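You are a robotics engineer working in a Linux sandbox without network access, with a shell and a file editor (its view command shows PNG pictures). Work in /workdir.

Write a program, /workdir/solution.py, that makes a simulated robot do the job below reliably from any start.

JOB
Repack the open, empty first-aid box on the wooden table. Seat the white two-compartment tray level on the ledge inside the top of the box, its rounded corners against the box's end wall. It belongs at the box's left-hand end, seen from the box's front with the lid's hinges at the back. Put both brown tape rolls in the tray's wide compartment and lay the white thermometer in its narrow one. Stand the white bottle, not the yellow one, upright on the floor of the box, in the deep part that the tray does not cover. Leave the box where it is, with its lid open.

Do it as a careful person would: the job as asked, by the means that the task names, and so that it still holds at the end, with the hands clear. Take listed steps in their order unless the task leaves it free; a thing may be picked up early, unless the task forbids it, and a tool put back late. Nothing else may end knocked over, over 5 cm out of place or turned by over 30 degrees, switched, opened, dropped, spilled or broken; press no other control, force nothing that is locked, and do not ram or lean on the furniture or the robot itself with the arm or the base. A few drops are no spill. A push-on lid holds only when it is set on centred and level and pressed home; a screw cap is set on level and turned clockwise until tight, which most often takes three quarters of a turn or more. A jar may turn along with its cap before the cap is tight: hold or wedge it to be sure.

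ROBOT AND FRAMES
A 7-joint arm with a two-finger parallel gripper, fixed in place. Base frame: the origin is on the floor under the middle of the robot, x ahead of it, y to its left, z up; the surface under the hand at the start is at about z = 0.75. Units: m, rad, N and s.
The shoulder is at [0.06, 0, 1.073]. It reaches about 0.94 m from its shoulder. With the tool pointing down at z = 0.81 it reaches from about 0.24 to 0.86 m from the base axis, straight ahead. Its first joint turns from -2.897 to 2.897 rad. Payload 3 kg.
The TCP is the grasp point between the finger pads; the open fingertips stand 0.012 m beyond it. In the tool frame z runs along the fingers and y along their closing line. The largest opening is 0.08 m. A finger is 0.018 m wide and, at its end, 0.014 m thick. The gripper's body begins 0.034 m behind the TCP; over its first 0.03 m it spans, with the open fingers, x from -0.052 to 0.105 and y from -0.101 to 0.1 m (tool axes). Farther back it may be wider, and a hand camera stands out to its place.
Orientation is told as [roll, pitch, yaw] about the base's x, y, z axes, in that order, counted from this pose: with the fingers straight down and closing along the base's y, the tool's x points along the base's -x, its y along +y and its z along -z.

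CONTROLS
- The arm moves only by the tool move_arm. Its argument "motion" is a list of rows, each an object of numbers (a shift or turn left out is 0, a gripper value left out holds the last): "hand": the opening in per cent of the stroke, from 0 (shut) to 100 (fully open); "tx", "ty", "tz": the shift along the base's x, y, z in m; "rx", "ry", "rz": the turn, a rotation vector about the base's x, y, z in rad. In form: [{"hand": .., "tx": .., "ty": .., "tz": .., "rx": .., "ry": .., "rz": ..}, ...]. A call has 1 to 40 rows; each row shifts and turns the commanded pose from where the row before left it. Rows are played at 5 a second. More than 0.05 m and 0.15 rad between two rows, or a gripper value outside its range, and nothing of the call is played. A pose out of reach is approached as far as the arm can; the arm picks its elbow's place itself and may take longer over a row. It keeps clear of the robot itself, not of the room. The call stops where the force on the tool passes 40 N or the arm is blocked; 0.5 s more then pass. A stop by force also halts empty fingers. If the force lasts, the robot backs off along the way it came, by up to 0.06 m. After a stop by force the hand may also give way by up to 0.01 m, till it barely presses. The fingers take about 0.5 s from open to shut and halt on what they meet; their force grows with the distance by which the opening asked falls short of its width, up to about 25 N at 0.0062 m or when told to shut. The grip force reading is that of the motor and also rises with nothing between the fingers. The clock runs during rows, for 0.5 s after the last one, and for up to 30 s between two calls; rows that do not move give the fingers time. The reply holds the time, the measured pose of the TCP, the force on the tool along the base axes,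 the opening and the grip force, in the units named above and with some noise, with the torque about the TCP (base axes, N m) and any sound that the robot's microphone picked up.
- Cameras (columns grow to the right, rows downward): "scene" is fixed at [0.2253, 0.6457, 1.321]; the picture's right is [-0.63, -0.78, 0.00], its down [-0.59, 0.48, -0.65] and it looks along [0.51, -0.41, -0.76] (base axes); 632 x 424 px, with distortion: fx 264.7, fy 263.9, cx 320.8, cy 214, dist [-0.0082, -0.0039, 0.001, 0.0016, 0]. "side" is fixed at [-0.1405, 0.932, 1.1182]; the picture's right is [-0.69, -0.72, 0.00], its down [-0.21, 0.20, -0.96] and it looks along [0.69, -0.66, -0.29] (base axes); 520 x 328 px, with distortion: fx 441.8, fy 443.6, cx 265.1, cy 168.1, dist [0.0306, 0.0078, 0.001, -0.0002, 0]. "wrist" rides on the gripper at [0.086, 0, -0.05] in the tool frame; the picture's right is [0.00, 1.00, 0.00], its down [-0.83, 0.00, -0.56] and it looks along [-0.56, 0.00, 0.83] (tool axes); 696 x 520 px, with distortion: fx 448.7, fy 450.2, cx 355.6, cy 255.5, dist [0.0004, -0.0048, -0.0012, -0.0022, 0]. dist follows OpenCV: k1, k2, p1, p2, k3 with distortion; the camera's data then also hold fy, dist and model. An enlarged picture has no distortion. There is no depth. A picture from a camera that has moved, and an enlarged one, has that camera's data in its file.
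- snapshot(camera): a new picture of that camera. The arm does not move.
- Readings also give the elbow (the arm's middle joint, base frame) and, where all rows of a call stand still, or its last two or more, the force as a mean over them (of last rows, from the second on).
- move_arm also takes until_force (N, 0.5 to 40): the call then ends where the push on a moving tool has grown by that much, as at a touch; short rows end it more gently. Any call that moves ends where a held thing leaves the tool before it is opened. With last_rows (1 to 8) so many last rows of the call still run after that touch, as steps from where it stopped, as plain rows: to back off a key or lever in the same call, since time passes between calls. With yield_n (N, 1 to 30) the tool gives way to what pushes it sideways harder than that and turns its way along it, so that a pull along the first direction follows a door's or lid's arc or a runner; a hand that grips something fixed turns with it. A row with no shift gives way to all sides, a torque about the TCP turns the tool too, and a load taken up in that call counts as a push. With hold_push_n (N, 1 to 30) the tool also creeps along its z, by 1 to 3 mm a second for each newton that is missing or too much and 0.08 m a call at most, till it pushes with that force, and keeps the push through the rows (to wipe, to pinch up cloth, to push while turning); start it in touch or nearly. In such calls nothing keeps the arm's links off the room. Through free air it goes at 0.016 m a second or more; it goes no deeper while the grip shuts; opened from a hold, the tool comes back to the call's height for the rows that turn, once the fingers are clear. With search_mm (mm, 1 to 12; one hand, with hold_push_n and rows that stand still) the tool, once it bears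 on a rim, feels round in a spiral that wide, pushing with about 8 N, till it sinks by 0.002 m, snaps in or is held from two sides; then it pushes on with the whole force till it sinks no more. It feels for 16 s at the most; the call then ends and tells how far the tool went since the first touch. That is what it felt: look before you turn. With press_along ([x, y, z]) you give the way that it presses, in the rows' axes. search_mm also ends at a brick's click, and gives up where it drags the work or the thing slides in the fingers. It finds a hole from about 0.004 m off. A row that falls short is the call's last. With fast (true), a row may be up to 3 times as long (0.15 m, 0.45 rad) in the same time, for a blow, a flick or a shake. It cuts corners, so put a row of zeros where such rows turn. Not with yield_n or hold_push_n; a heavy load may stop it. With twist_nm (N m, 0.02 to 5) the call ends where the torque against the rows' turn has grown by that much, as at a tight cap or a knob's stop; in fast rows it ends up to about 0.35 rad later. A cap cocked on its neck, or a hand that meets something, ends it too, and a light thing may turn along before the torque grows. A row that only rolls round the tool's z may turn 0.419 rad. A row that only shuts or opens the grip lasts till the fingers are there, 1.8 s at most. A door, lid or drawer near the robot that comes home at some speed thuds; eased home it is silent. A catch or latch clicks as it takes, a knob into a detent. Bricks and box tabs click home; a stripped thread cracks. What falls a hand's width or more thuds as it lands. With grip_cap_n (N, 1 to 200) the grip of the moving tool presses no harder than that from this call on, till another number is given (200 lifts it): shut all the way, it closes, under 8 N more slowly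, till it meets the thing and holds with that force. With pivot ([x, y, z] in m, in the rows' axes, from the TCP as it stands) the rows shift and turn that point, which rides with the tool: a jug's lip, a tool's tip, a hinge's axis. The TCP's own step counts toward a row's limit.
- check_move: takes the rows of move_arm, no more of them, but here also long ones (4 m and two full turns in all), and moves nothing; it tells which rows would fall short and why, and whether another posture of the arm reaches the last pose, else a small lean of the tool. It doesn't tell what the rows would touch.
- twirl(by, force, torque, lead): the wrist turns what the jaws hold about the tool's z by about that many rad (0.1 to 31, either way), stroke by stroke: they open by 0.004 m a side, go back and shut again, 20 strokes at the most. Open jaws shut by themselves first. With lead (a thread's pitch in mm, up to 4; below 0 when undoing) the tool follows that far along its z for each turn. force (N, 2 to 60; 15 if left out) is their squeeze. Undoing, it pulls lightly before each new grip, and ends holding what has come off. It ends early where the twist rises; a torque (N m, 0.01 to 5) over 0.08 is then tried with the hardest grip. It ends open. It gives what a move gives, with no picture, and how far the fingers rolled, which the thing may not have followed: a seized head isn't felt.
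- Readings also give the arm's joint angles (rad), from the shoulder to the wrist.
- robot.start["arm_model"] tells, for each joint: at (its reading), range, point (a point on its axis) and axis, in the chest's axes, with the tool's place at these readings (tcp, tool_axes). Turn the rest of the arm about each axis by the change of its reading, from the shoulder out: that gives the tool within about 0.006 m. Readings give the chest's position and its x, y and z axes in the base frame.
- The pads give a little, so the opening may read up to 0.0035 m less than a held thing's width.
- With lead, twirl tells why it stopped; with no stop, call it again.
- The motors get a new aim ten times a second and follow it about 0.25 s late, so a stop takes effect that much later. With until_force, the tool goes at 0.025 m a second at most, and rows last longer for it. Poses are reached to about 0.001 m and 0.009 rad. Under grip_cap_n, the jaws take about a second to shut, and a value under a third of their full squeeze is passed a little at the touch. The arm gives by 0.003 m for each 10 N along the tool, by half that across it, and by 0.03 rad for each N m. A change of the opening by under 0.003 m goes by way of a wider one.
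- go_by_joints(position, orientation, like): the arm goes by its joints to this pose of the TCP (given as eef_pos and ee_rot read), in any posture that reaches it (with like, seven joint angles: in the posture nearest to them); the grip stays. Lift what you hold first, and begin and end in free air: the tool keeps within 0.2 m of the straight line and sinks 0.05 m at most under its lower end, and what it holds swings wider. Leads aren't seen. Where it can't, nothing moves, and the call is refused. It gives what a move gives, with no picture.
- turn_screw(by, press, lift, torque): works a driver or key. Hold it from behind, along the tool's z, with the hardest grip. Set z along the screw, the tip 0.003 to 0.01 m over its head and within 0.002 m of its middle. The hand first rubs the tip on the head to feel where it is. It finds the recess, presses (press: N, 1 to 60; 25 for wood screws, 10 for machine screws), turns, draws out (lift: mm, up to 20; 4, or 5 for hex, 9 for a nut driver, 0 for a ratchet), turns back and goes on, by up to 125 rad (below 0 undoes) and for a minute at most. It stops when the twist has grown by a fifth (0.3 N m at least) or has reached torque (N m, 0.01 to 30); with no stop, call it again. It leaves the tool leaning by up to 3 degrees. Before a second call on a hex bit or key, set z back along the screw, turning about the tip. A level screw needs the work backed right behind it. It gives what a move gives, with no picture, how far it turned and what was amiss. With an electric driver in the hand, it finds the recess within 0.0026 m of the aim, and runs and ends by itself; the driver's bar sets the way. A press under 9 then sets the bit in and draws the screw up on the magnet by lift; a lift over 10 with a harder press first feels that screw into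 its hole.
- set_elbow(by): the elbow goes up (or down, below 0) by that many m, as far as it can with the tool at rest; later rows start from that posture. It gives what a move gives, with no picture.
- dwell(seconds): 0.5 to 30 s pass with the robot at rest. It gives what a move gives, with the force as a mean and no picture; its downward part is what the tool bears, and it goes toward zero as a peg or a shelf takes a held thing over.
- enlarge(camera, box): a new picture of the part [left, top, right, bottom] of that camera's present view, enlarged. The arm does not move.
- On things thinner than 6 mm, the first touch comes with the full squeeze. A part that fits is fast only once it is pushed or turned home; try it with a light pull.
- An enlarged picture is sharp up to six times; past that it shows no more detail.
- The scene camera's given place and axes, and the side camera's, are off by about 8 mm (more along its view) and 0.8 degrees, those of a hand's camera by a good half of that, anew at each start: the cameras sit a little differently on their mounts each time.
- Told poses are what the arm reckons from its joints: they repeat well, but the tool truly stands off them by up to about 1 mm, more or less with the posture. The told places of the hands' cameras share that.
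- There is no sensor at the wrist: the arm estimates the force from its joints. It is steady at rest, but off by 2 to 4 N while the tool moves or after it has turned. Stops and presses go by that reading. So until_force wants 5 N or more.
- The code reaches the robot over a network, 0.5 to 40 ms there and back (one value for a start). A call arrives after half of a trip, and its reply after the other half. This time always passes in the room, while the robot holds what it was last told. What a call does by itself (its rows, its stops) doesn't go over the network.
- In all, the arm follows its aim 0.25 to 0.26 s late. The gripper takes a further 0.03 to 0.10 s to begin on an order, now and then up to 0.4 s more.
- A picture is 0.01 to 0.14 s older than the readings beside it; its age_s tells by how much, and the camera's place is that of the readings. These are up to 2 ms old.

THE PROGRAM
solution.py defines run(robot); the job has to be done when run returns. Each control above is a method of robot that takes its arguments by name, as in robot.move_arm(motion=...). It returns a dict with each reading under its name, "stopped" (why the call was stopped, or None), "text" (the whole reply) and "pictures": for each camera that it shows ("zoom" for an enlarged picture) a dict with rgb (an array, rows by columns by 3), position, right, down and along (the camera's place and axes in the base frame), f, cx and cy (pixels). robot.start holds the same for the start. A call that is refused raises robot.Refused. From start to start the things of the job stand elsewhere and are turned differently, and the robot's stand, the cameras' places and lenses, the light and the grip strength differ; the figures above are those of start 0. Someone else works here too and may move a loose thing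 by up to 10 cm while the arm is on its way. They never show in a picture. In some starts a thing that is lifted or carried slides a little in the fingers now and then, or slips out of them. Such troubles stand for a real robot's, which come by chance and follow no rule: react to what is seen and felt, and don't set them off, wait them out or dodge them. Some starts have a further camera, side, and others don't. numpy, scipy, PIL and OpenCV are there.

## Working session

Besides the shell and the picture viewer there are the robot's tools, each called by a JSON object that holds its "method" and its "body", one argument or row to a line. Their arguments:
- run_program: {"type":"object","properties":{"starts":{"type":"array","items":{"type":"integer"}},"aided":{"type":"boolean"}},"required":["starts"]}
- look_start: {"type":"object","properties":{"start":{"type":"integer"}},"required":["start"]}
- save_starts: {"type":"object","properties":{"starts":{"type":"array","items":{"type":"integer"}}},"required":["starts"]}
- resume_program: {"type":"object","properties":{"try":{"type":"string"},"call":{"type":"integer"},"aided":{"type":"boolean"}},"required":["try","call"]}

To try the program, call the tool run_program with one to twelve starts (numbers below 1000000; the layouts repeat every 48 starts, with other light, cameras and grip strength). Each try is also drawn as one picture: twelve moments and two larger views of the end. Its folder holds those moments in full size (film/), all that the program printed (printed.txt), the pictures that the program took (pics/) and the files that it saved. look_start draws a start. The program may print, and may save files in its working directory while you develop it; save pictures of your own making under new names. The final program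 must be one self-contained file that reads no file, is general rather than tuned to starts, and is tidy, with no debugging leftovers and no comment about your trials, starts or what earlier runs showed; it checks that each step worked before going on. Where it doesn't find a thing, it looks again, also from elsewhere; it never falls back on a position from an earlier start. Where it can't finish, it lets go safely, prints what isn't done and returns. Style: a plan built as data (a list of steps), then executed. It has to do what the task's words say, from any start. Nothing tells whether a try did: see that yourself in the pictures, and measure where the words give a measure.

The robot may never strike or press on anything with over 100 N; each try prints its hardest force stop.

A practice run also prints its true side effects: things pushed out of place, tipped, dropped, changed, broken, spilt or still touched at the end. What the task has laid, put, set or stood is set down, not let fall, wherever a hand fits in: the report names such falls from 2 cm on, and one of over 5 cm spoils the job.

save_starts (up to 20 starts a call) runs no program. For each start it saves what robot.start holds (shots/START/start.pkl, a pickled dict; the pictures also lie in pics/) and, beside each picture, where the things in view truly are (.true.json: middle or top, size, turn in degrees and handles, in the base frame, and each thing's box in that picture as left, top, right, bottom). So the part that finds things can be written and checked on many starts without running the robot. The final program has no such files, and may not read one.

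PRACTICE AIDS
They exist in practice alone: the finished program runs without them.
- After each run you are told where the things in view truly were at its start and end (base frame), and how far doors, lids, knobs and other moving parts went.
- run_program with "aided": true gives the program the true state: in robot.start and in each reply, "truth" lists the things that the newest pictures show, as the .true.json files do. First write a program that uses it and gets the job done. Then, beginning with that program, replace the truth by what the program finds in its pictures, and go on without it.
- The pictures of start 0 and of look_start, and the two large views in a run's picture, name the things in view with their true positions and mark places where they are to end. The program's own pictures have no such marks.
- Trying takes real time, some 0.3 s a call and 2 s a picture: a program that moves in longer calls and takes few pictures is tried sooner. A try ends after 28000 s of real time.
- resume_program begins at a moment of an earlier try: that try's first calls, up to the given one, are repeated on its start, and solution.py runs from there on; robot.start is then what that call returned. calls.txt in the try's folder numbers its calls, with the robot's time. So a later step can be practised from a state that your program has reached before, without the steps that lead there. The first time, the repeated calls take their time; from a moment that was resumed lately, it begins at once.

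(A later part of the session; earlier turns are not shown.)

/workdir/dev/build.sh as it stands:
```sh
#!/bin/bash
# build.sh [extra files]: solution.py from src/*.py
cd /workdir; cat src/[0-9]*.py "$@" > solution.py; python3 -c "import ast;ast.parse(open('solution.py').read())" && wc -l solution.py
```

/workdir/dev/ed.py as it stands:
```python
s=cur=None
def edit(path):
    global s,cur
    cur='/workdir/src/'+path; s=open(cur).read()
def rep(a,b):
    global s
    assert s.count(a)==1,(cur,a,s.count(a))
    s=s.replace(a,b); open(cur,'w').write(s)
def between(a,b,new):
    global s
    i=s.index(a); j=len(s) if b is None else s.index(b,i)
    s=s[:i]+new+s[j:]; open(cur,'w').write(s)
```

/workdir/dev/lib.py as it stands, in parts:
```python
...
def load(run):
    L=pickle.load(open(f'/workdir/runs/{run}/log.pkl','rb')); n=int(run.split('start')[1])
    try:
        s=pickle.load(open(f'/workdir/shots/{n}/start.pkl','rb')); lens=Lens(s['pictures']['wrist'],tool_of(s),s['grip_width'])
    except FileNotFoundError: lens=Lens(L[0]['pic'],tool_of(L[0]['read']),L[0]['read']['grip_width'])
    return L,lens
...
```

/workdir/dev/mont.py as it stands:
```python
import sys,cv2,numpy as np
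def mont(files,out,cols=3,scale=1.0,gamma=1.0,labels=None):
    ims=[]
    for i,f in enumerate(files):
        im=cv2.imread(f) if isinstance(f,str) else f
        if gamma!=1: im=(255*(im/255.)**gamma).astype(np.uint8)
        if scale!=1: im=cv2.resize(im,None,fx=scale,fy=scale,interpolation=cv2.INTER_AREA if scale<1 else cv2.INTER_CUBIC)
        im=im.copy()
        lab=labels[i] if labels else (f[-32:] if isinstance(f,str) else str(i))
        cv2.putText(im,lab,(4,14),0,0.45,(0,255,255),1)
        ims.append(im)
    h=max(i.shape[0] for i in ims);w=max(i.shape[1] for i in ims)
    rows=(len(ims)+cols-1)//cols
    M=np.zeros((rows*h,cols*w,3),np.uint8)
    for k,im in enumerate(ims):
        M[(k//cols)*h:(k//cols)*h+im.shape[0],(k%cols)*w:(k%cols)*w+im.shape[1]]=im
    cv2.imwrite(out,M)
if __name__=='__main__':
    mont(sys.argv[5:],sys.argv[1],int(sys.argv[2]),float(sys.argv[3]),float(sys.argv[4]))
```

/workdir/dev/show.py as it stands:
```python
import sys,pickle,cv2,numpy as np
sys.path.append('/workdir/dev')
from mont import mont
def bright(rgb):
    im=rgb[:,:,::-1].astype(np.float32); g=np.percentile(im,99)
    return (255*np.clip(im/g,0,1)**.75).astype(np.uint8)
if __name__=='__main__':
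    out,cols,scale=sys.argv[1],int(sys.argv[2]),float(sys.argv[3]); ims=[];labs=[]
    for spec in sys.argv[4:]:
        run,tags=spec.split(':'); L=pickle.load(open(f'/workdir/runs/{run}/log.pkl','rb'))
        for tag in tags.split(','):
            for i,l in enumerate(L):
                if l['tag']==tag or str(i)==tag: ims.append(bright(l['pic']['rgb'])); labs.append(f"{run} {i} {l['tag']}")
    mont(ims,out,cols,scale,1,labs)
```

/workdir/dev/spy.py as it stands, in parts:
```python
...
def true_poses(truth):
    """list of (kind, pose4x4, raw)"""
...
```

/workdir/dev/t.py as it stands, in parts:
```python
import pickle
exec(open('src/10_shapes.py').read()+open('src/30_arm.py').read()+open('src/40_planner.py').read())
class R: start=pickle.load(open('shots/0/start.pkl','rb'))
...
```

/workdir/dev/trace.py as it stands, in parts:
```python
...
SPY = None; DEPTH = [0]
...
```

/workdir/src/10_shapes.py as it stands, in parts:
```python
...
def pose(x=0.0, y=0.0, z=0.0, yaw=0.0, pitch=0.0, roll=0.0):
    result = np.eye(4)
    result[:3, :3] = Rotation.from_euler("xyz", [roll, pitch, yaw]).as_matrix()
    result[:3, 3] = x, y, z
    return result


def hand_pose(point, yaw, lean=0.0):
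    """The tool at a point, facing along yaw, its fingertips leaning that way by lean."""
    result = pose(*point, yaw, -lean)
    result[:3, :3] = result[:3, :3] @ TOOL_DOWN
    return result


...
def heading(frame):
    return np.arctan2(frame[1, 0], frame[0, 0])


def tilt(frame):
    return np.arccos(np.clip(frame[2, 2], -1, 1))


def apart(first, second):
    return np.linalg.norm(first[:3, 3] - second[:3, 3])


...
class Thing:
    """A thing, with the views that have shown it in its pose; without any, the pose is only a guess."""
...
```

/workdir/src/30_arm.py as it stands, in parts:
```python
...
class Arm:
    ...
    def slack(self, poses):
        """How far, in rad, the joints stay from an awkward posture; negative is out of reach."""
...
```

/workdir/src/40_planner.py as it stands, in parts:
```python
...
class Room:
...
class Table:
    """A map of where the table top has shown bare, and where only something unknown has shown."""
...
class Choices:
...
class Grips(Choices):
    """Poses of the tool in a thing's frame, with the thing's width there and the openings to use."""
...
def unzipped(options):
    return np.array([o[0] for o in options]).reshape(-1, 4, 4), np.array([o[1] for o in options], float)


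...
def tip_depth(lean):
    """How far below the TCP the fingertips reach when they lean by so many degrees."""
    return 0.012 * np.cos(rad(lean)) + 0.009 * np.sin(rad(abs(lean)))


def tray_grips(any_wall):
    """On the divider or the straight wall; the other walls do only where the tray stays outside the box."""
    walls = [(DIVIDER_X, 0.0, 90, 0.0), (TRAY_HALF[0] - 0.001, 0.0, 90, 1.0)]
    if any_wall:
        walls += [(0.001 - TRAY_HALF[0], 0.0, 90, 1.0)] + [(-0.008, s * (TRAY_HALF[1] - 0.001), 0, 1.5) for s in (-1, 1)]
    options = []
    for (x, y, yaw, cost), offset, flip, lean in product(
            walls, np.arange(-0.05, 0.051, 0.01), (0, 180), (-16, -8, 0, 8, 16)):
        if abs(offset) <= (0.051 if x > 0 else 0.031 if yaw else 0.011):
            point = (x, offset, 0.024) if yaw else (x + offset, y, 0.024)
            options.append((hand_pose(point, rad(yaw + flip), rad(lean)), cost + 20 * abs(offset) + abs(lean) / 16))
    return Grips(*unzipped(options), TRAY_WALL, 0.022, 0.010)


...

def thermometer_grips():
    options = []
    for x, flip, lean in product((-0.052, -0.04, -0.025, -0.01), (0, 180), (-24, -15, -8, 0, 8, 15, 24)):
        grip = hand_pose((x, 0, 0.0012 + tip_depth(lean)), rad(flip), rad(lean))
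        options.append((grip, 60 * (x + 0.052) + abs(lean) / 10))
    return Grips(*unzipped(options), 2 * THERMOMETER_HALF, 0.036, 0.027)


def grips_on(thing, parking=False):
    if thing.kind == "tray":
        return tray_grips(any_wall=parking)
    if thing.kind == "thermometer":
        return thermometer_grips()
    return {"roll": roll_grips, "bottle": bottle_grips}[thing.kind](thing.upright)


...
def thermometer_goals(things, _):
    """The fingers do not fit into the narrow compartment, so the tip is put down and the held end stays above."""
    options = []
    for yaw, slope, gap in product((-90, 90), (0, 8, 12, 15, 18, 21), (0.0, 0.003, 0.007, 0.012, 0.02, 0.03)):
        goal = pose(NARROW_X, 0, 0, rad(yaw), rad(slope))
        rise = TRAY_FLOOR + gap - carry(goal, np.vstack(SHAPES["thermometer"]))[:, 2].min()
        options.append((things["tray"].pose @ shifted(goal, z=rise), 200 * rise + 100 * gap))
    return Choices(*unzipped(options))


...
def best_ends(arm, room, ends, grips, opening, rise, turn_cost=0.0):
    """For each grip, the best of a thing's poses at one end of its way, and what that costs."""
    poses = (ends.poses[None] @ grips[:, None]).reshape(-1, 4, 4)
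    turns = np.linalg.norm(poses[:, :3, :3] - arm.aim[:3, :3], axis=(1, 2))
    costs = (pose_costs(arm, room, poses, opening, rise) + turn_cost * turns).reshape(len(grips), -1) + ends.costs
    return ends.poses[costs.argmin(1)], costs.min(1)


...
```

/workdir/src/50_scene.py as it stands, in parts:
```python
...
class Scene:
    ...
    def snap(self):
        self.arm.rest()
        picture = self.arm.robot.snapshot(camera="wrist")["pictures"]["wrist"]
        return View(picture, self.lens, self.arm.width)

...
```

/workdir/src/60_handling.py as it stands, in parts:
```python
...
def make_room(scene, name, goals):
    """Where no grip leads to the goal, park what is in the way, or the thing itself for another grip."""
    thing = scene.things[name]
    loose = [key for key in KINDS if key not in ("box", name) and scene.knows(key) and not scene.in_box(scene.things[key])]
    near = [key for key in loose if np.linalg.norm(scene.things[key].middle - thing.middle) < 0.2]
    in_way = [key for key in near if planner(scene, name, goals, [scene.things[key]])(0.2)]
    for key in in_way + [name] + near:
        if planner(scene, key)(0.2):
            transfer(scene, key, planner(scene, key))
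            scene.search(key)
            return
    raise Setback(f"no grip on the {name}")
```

```bash
cd /workdir/dev && ls ../shots | tr '\n' ' '; cat > t12.py <<'PYEOF'
from lib import *
import json
class R: pass
def world(n):
    r=R(); r.start=pickle.load(open(f'/workdir/shots/{n}/start.pkl','rb')); arm=Arm(r); things={}
    seen=[]
    for f in glob.glob(f'/workdir/shots/{n}/pics/*.true.json'):
        for k,T,_ in true_poses(json.load(open(f))):
            if not any(k==a and apart(T,B)<.005 for a,B in seen): seen.append((k,T))
    for k,T in seen:
        T[2,3]=.75
        things[k if k!='roll' else 'second roll' if 'first roll' in things else 'first roll']=Thing(k,T,[1])
    return arm,things
def packed(things):
    things['tray'].pose=things['box'].pose@pose(SEAT_X,0,BOX_LEDGE)
    for k,y in (('first roll',.018),('second roll',-.036)): things[k]=Thing('roll',things['tray'].pose@pose(WIDE_X,y,TRAY_FLOOR),[1])
if __name__=='__main__':
  for n in (3,19):
    arm,things=world(n); packed(things); th=things['thermometer']; room=Room([t for t in things.values() if t is not th],Table())
    G=thermometer_grips(); goals=thermometer_goals(things,th)
    _,c1=best_ends(arm,room,Choices(th.pose[None],np.zeros(1)),G.poses,G.opening,.1)
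    e,c2=best_ends(arm,room,goals,G.poses,G.release,.07)
    print(n,th.middle,np.degrees(heading(th.pose)))
    for g,a,b,E in zip(G.poses[:28],c1,c2,e): print('  ',g[0,3],g[0,0].round(),np.degrees(np.arcsin(g[0,2])).round(),a.round(1),b.round(1),E[2,3].round(3),np.degrees([heading(E),tilt(E)]).round(),arm.slack((th.pose@g)[None]))
PYEOF
python3 t12.py
```

```text
0 1 10 11 12 13 14 15 16 17 18 19 2 20 21 22 23 24 25 26 27 28 29 3 30 31 32 33 34 35 4 5 6 7 8 9 3 [0.34 0.51 0.76] -176.0
   -0.052 -1.0 -24.0 inf 12.6 0.852 [-179.    8.] [0.13]
   -0.052 -1.0 -15.0 inf 9.0 0.842 [-179.   15.] [0.11]
   -0.052 -1.0 -8.0 inf 6.8 0.836 [-179.   21.] [0.14]
   -0.052 -1.0 0.0 inf 6.0 0.836 [ 1. 21.] [0.25]
   -0.052 -1.0 8.0 inf 5.3 0.836 [ 1. 21.] [0.4]
   -0.052 -1.0 15.0 inf 5.0 0.836 [ 1. 21.] [0.54]
   -0.052 -1.0 24.0 inf 4.9 0.836 [ 1. 21.] [0.73]
   -0.052 1.0 24.0 inf 4.9 0.836 [ 1. 21.] [0.73]
   -0.052 1.0 15.0 inf 5.0 0.836 [ 1. 21.] [0.54]
   -0.052 1.0 8.0 inf 5.3 0.836 [ 1. 21.] [0.4]
   -0.052 1.0 0.0 inf 6.0 0.836 [-179.   21.] [0.25]
   -0.052 1.0 -8.0 inf 6.8 0.836 [-179.   21.] [0.14]
   -0.052 1.0 -15.0 inf 9.0 0.842 [-179.   15.] [0.11]
   -0.052 1.0 -24.0 inf 12.7 0.852 [-179.    8.] [0.04]
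   -0.04 -1.0 -24.0 inf inf 0.817 [-179.    0.] [0.13]
   -0.04 -1.0 -15.0 inf 10.1 0.842 [-179.   15.] [0.1]
   -0.04 -1.0 -8.0 inf 8.4 0.839 [-179.   21.] [0.13]
   -0.04 -1.0 0.0 inf 7.4 0.839 [-179.   21.] [0.24]
   -0.04 -1.0 8.0 inf 6.5 0.839 [ 1. 21.] [0.38]
   -0.04 -1.0 15.0 inf 6.0 0.836 [ 1. 21.] [0.52]
   -0.04 -1.0 24.0 inf 5.6 0.836 [ 1. 21.] [0.71]
   -0.04 1.0 24.0 inf 5.6 0.836 [ 1. 21.] [0.71]
   -0.04 1.0 15.0 inf 6.0 0.836 [ 1. 21.] [0.52]
   -0.04 1.0 8.0 inf 6.5 0.839 [-179.   21.] [0.38]
   -0.04 1.0 0.0 inf 7.4 0.839 [-179.   21.] [0.24]
   -0.04 1.0 -8.0 inf 8.4 0.839 [-179.   21.] [0.13]
   -0.04 1.0 -15.0 inf 10.1 0.842 [-179.   15.] [0.1]
   -0.04 1.0 -24.0 inf inf 0.817 [-179.    0.] [0.01]
19 [0.34 0.67 0.76] 157.0
   -0.052 -1.0 -24.0 inf 6.7 0.836 [-179.   21.] [0.58]
   -0.052 -1.0 -15.0 inf 6.0 0.836 [-179.   21.] [0.59]
   -0.052 -1.0 -8.0 inf 5.8 0.836 [-179.   21.] [0.56]
   -0.052 -1.0 0.0 inf inf 0.817 [-179.    0.] [0.56]
   -0.052 -1.0 8.0 inf 9.3 0.838 [ 1. 12.] [0.59]
   -0.052 -1.0 15.0 inf 6.7 0.836 [ 1. 18.] [0.56]
   -0.052 -1.0 24.0 inf 5.1 0.836 [ 1. 21.] [0.51]
   -0.052 1.0 24.0 inf 5.1 0.836 [ 1. 21.] [0.51]
   -0.052 1.0 15.0 inf 6.7 0.836 [ 1. 18.] [0.56]
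   -0.052 1.0 8.0 inf 9.3 0.838 [ 1. 12.] [0.58]
   -0.052 1.0 0.0 inf inf 0.817 [-179.    0.] [0.43]
   -0.052 1.0 -8.0 inf 5.8 0.836 [-179.   21.] [0.27]
   -0.052 1.0 -15.0 inf 7.6 0.84 [-179.   18.] [0.14]
   -0.052 1.0 -24.0 inf 11.2 0.852 [-179.    8.] [-0.01]
   -0.04 -1.0 -24.0 inf 8.0 0.839 [-179.   21.] [0.58]
   -0.04 -1.0 -15.0 inf 7.3 0.839 [-179.   21.] [0.59]
   -0.04 -1.0 -8.0 inf 7.0 0.839 [-179.   21.] [0.56]
   -0.04 -1.0 0.0 inf 7.7 0.839 [-179.   21.] [0.56]
   -0.04 -1.0 8.0 inf 10.8 0.842 [1. 8.] [0.59]
   -0.04 -1.0 15.0 inf 8.5 0.842 [ 1. 15.] [0.57]
   -0.04 -1.0 24.0 inf 6.1 0.836 [ 1. 21.] [0.52]
   -0.04 1.0 24.0 inf 6.1 0.836 [ 1. 21.] [0.52]
   -0.04 1.0 15.0 inf 8.5 0.842 [ 1. 15.] [0.57]
   -0.04 1.0 8.0 inf 10.8 0.842 [1. 8.] [0.56]
   -0.04 1.0 0.0 inf 7.7 0.839 [-179.   21.] [0.41]
   -0.04 1.0 -8.0 inf 7.0 0.839 [-179.   21.] [0.25]
   -0.04 1.0 -15.0 inf 8.6 0.842 [-179.   15.] [0.12]
   -0.04 1.0 -24.0 inf 11.6 0.852 [-179.    8.] [-0.02]
```

```bash
cd /workdir && cat > dev/slips.py <<'PYEOF'
import pickle,glob,sys,numpy as np
for f in sorted(sum((glob.glob(f'/workdir/runs/{a}*/moves.pkl') for a in sys.argv[1:]),[])):
    M=pickle.load(open(f,'rb')); g=None; n=0
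    for a,m in zip(M,M[1:]):
        r=m['read']
        if r['gripper_force']>15 and a['read']['gripper_force']<10: g=r; n+=1; w=r['grip_width']; kind=m['tag']
        elif g is not None and a['read']['gripper_force']>15:
            d=np.subtract(r['eef_pos'],g['eef_pos'])
            if r['stopped'] and 'held thing' in r['stopped']: print(f.split('/')[-2],kind,'lift#',n,'OUT dt %.1f'%(r['t']-g['t']),'dz %.0f'%(d[2]*1000),'dxy %.0f'%(np.hypot(*d[:2])*1000),np.round(r['eef_pos'],2),r['stopped'][11:18])
            elif r['gripper_force']>15 and abs(r['grip_width']-w)>.00035: print(f.split('/')[-2],kind,'lift#',n,'  width %.1f->%.1f'%(w*1000,r['grip_width']*1000),'dt %.1f'%(r['t']-g['t'])); w=r['grip_width']
PYEOF
python3 dev/slips.py 008 009 010 011 013
```

```text
008_start1 roll0 down lift# 2   width 35.2->34.4 dt 3.5
008_start13 roll0 down lift# 2   width 35.0->34.3 dt 6.2
008_start13 thermometer down lift# 4 OUT dt 2.1 dz 100 dxy 1 [0.17 0.42 0.87] row 5: 
008_start15 bottle down lift# 5   width 24.8->0.0 dt 1.4
008_start3 bottle down lift# 5   width 24.6->25.2 dt 1.3
008_start6 roll1 down lift# 3   width 34.7->34.0 dt 7.2
010_start0 take thermometer lift# 4 OUT dt 4.5 dz 138 dxy 287 [0.52 0.38 0.9 ] row 13:
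010_start0 take thermometer lift# 5 OUT dt 4.2 dz 126 dxy 122 [0.51 0.39 0.89] row 11:
011_start1 take roll lift# 3   width 35.2->34.8 dt 4.6
011_start1 take thermometer lift# 4   width 19.2->0.0 dt 1.5
011_start1 take thermometer lift# 4 OUT dt 2.2 dz 99 dxy 1 [0.3  0.46 0.86] row 1: 
011_start13 take roll lift# 5   width 34.7->34.3 dt 5.5
011_start15 take thermometer lift# 4 OUT dt 6.3 dz 146 dxy 204 [0.59 0.28 0.91] row 22:
013_start3 take tray lift# 1 OUT dt 2.1 dz 122 dxy 0 [0.59 0.22 0.9 ] row 7: 
```

```bash
cd /workdir/dev && python3 - <<'PYEOF'
from ed import *
edit('40_planner.py')
rep('''    return Grips(*unzipped(options), TRAY_WALL, 0.022, 0.010)''','''    return Grips(*unzipped(options), TRAY_WALL, 0.022, 0.010)''')
rep("cost + 20 * abs(offset) + abs(lean) / 16","cost + 120 * abs(offset) + abs(lean) / 16")
between('def thermometer_grips','def grips_on','''def thermometer_grips(anywhere):
    """At its back end, so that its tip can be put down in the tray; the middle does only for parking it."""
    options = []
    for x, flip, lean in product((-0.052, -0.04) + (-0.025, -0.01) * anywhere, (0, 180), (-24, -15, -8, 0, 8, 15, 24)):
        grip = hand_pose((x, 0, 0.0012 + tip_depth(lean)), rad(flip), rad(lean))
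        options.append((grip, 60 * abs(x + (0.025 if anywhere else 0.052)) + abs(lean) / 10))
    return Grips(*unzipped(options), 2 * THERMOMETER_HALF, 0.036, 0.027)


''')
rep("return thermometer_grips()","return thermometer_grips(anywhere=parking)")
rep("product((-90, 90), (0, 8, 12, 15, 18, 21), (0.0, 0.003, 0.007, 0.012, 0.02, 0.03))","product((-90, 90), (12, 15, 18, 21), (0.0, 0.003, 0.007))")
edit('60_handling.py')
rep("    for key in in_way + [name] + near:","    for key in [name] * (name == \"thermometer\") + in_way + [name] + near:")
PYEOF
cat >> trace.py <<'PYEOF'


_set_down, _feel = set_down, Arm.feel_down


def set_down(scene, thing, move, goal):
    SPY.tag = 'held1 ' + thing.kind; scene.snap(); SPY.log[-1]['grip'] = move.grip; SPY.log[-1]['lens'] = scene.lens.error
    def feel(arm, *a, **k):
        if Arm.feel_down is feel:
            SPY.tag = 'held2 ' + thing.kind; scene.snap(); SPY.log[-1]['grip'] = move.grip; SPY.log[-1]['lens'] = scene.lens.error
            SPY.tag = 'set_down ' + thing.kind
        Arm.feel_down = _feel
        return _feel(arm, *a, **k)
    Arm.feel_down = feel
    try: _set_down(scene, thing, move, goal)
    finally: Arm.feel_down = _feel
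PYEOF
cd .. && dev/build.sh dev/trace.py
```

```text
1607 solution.py
```

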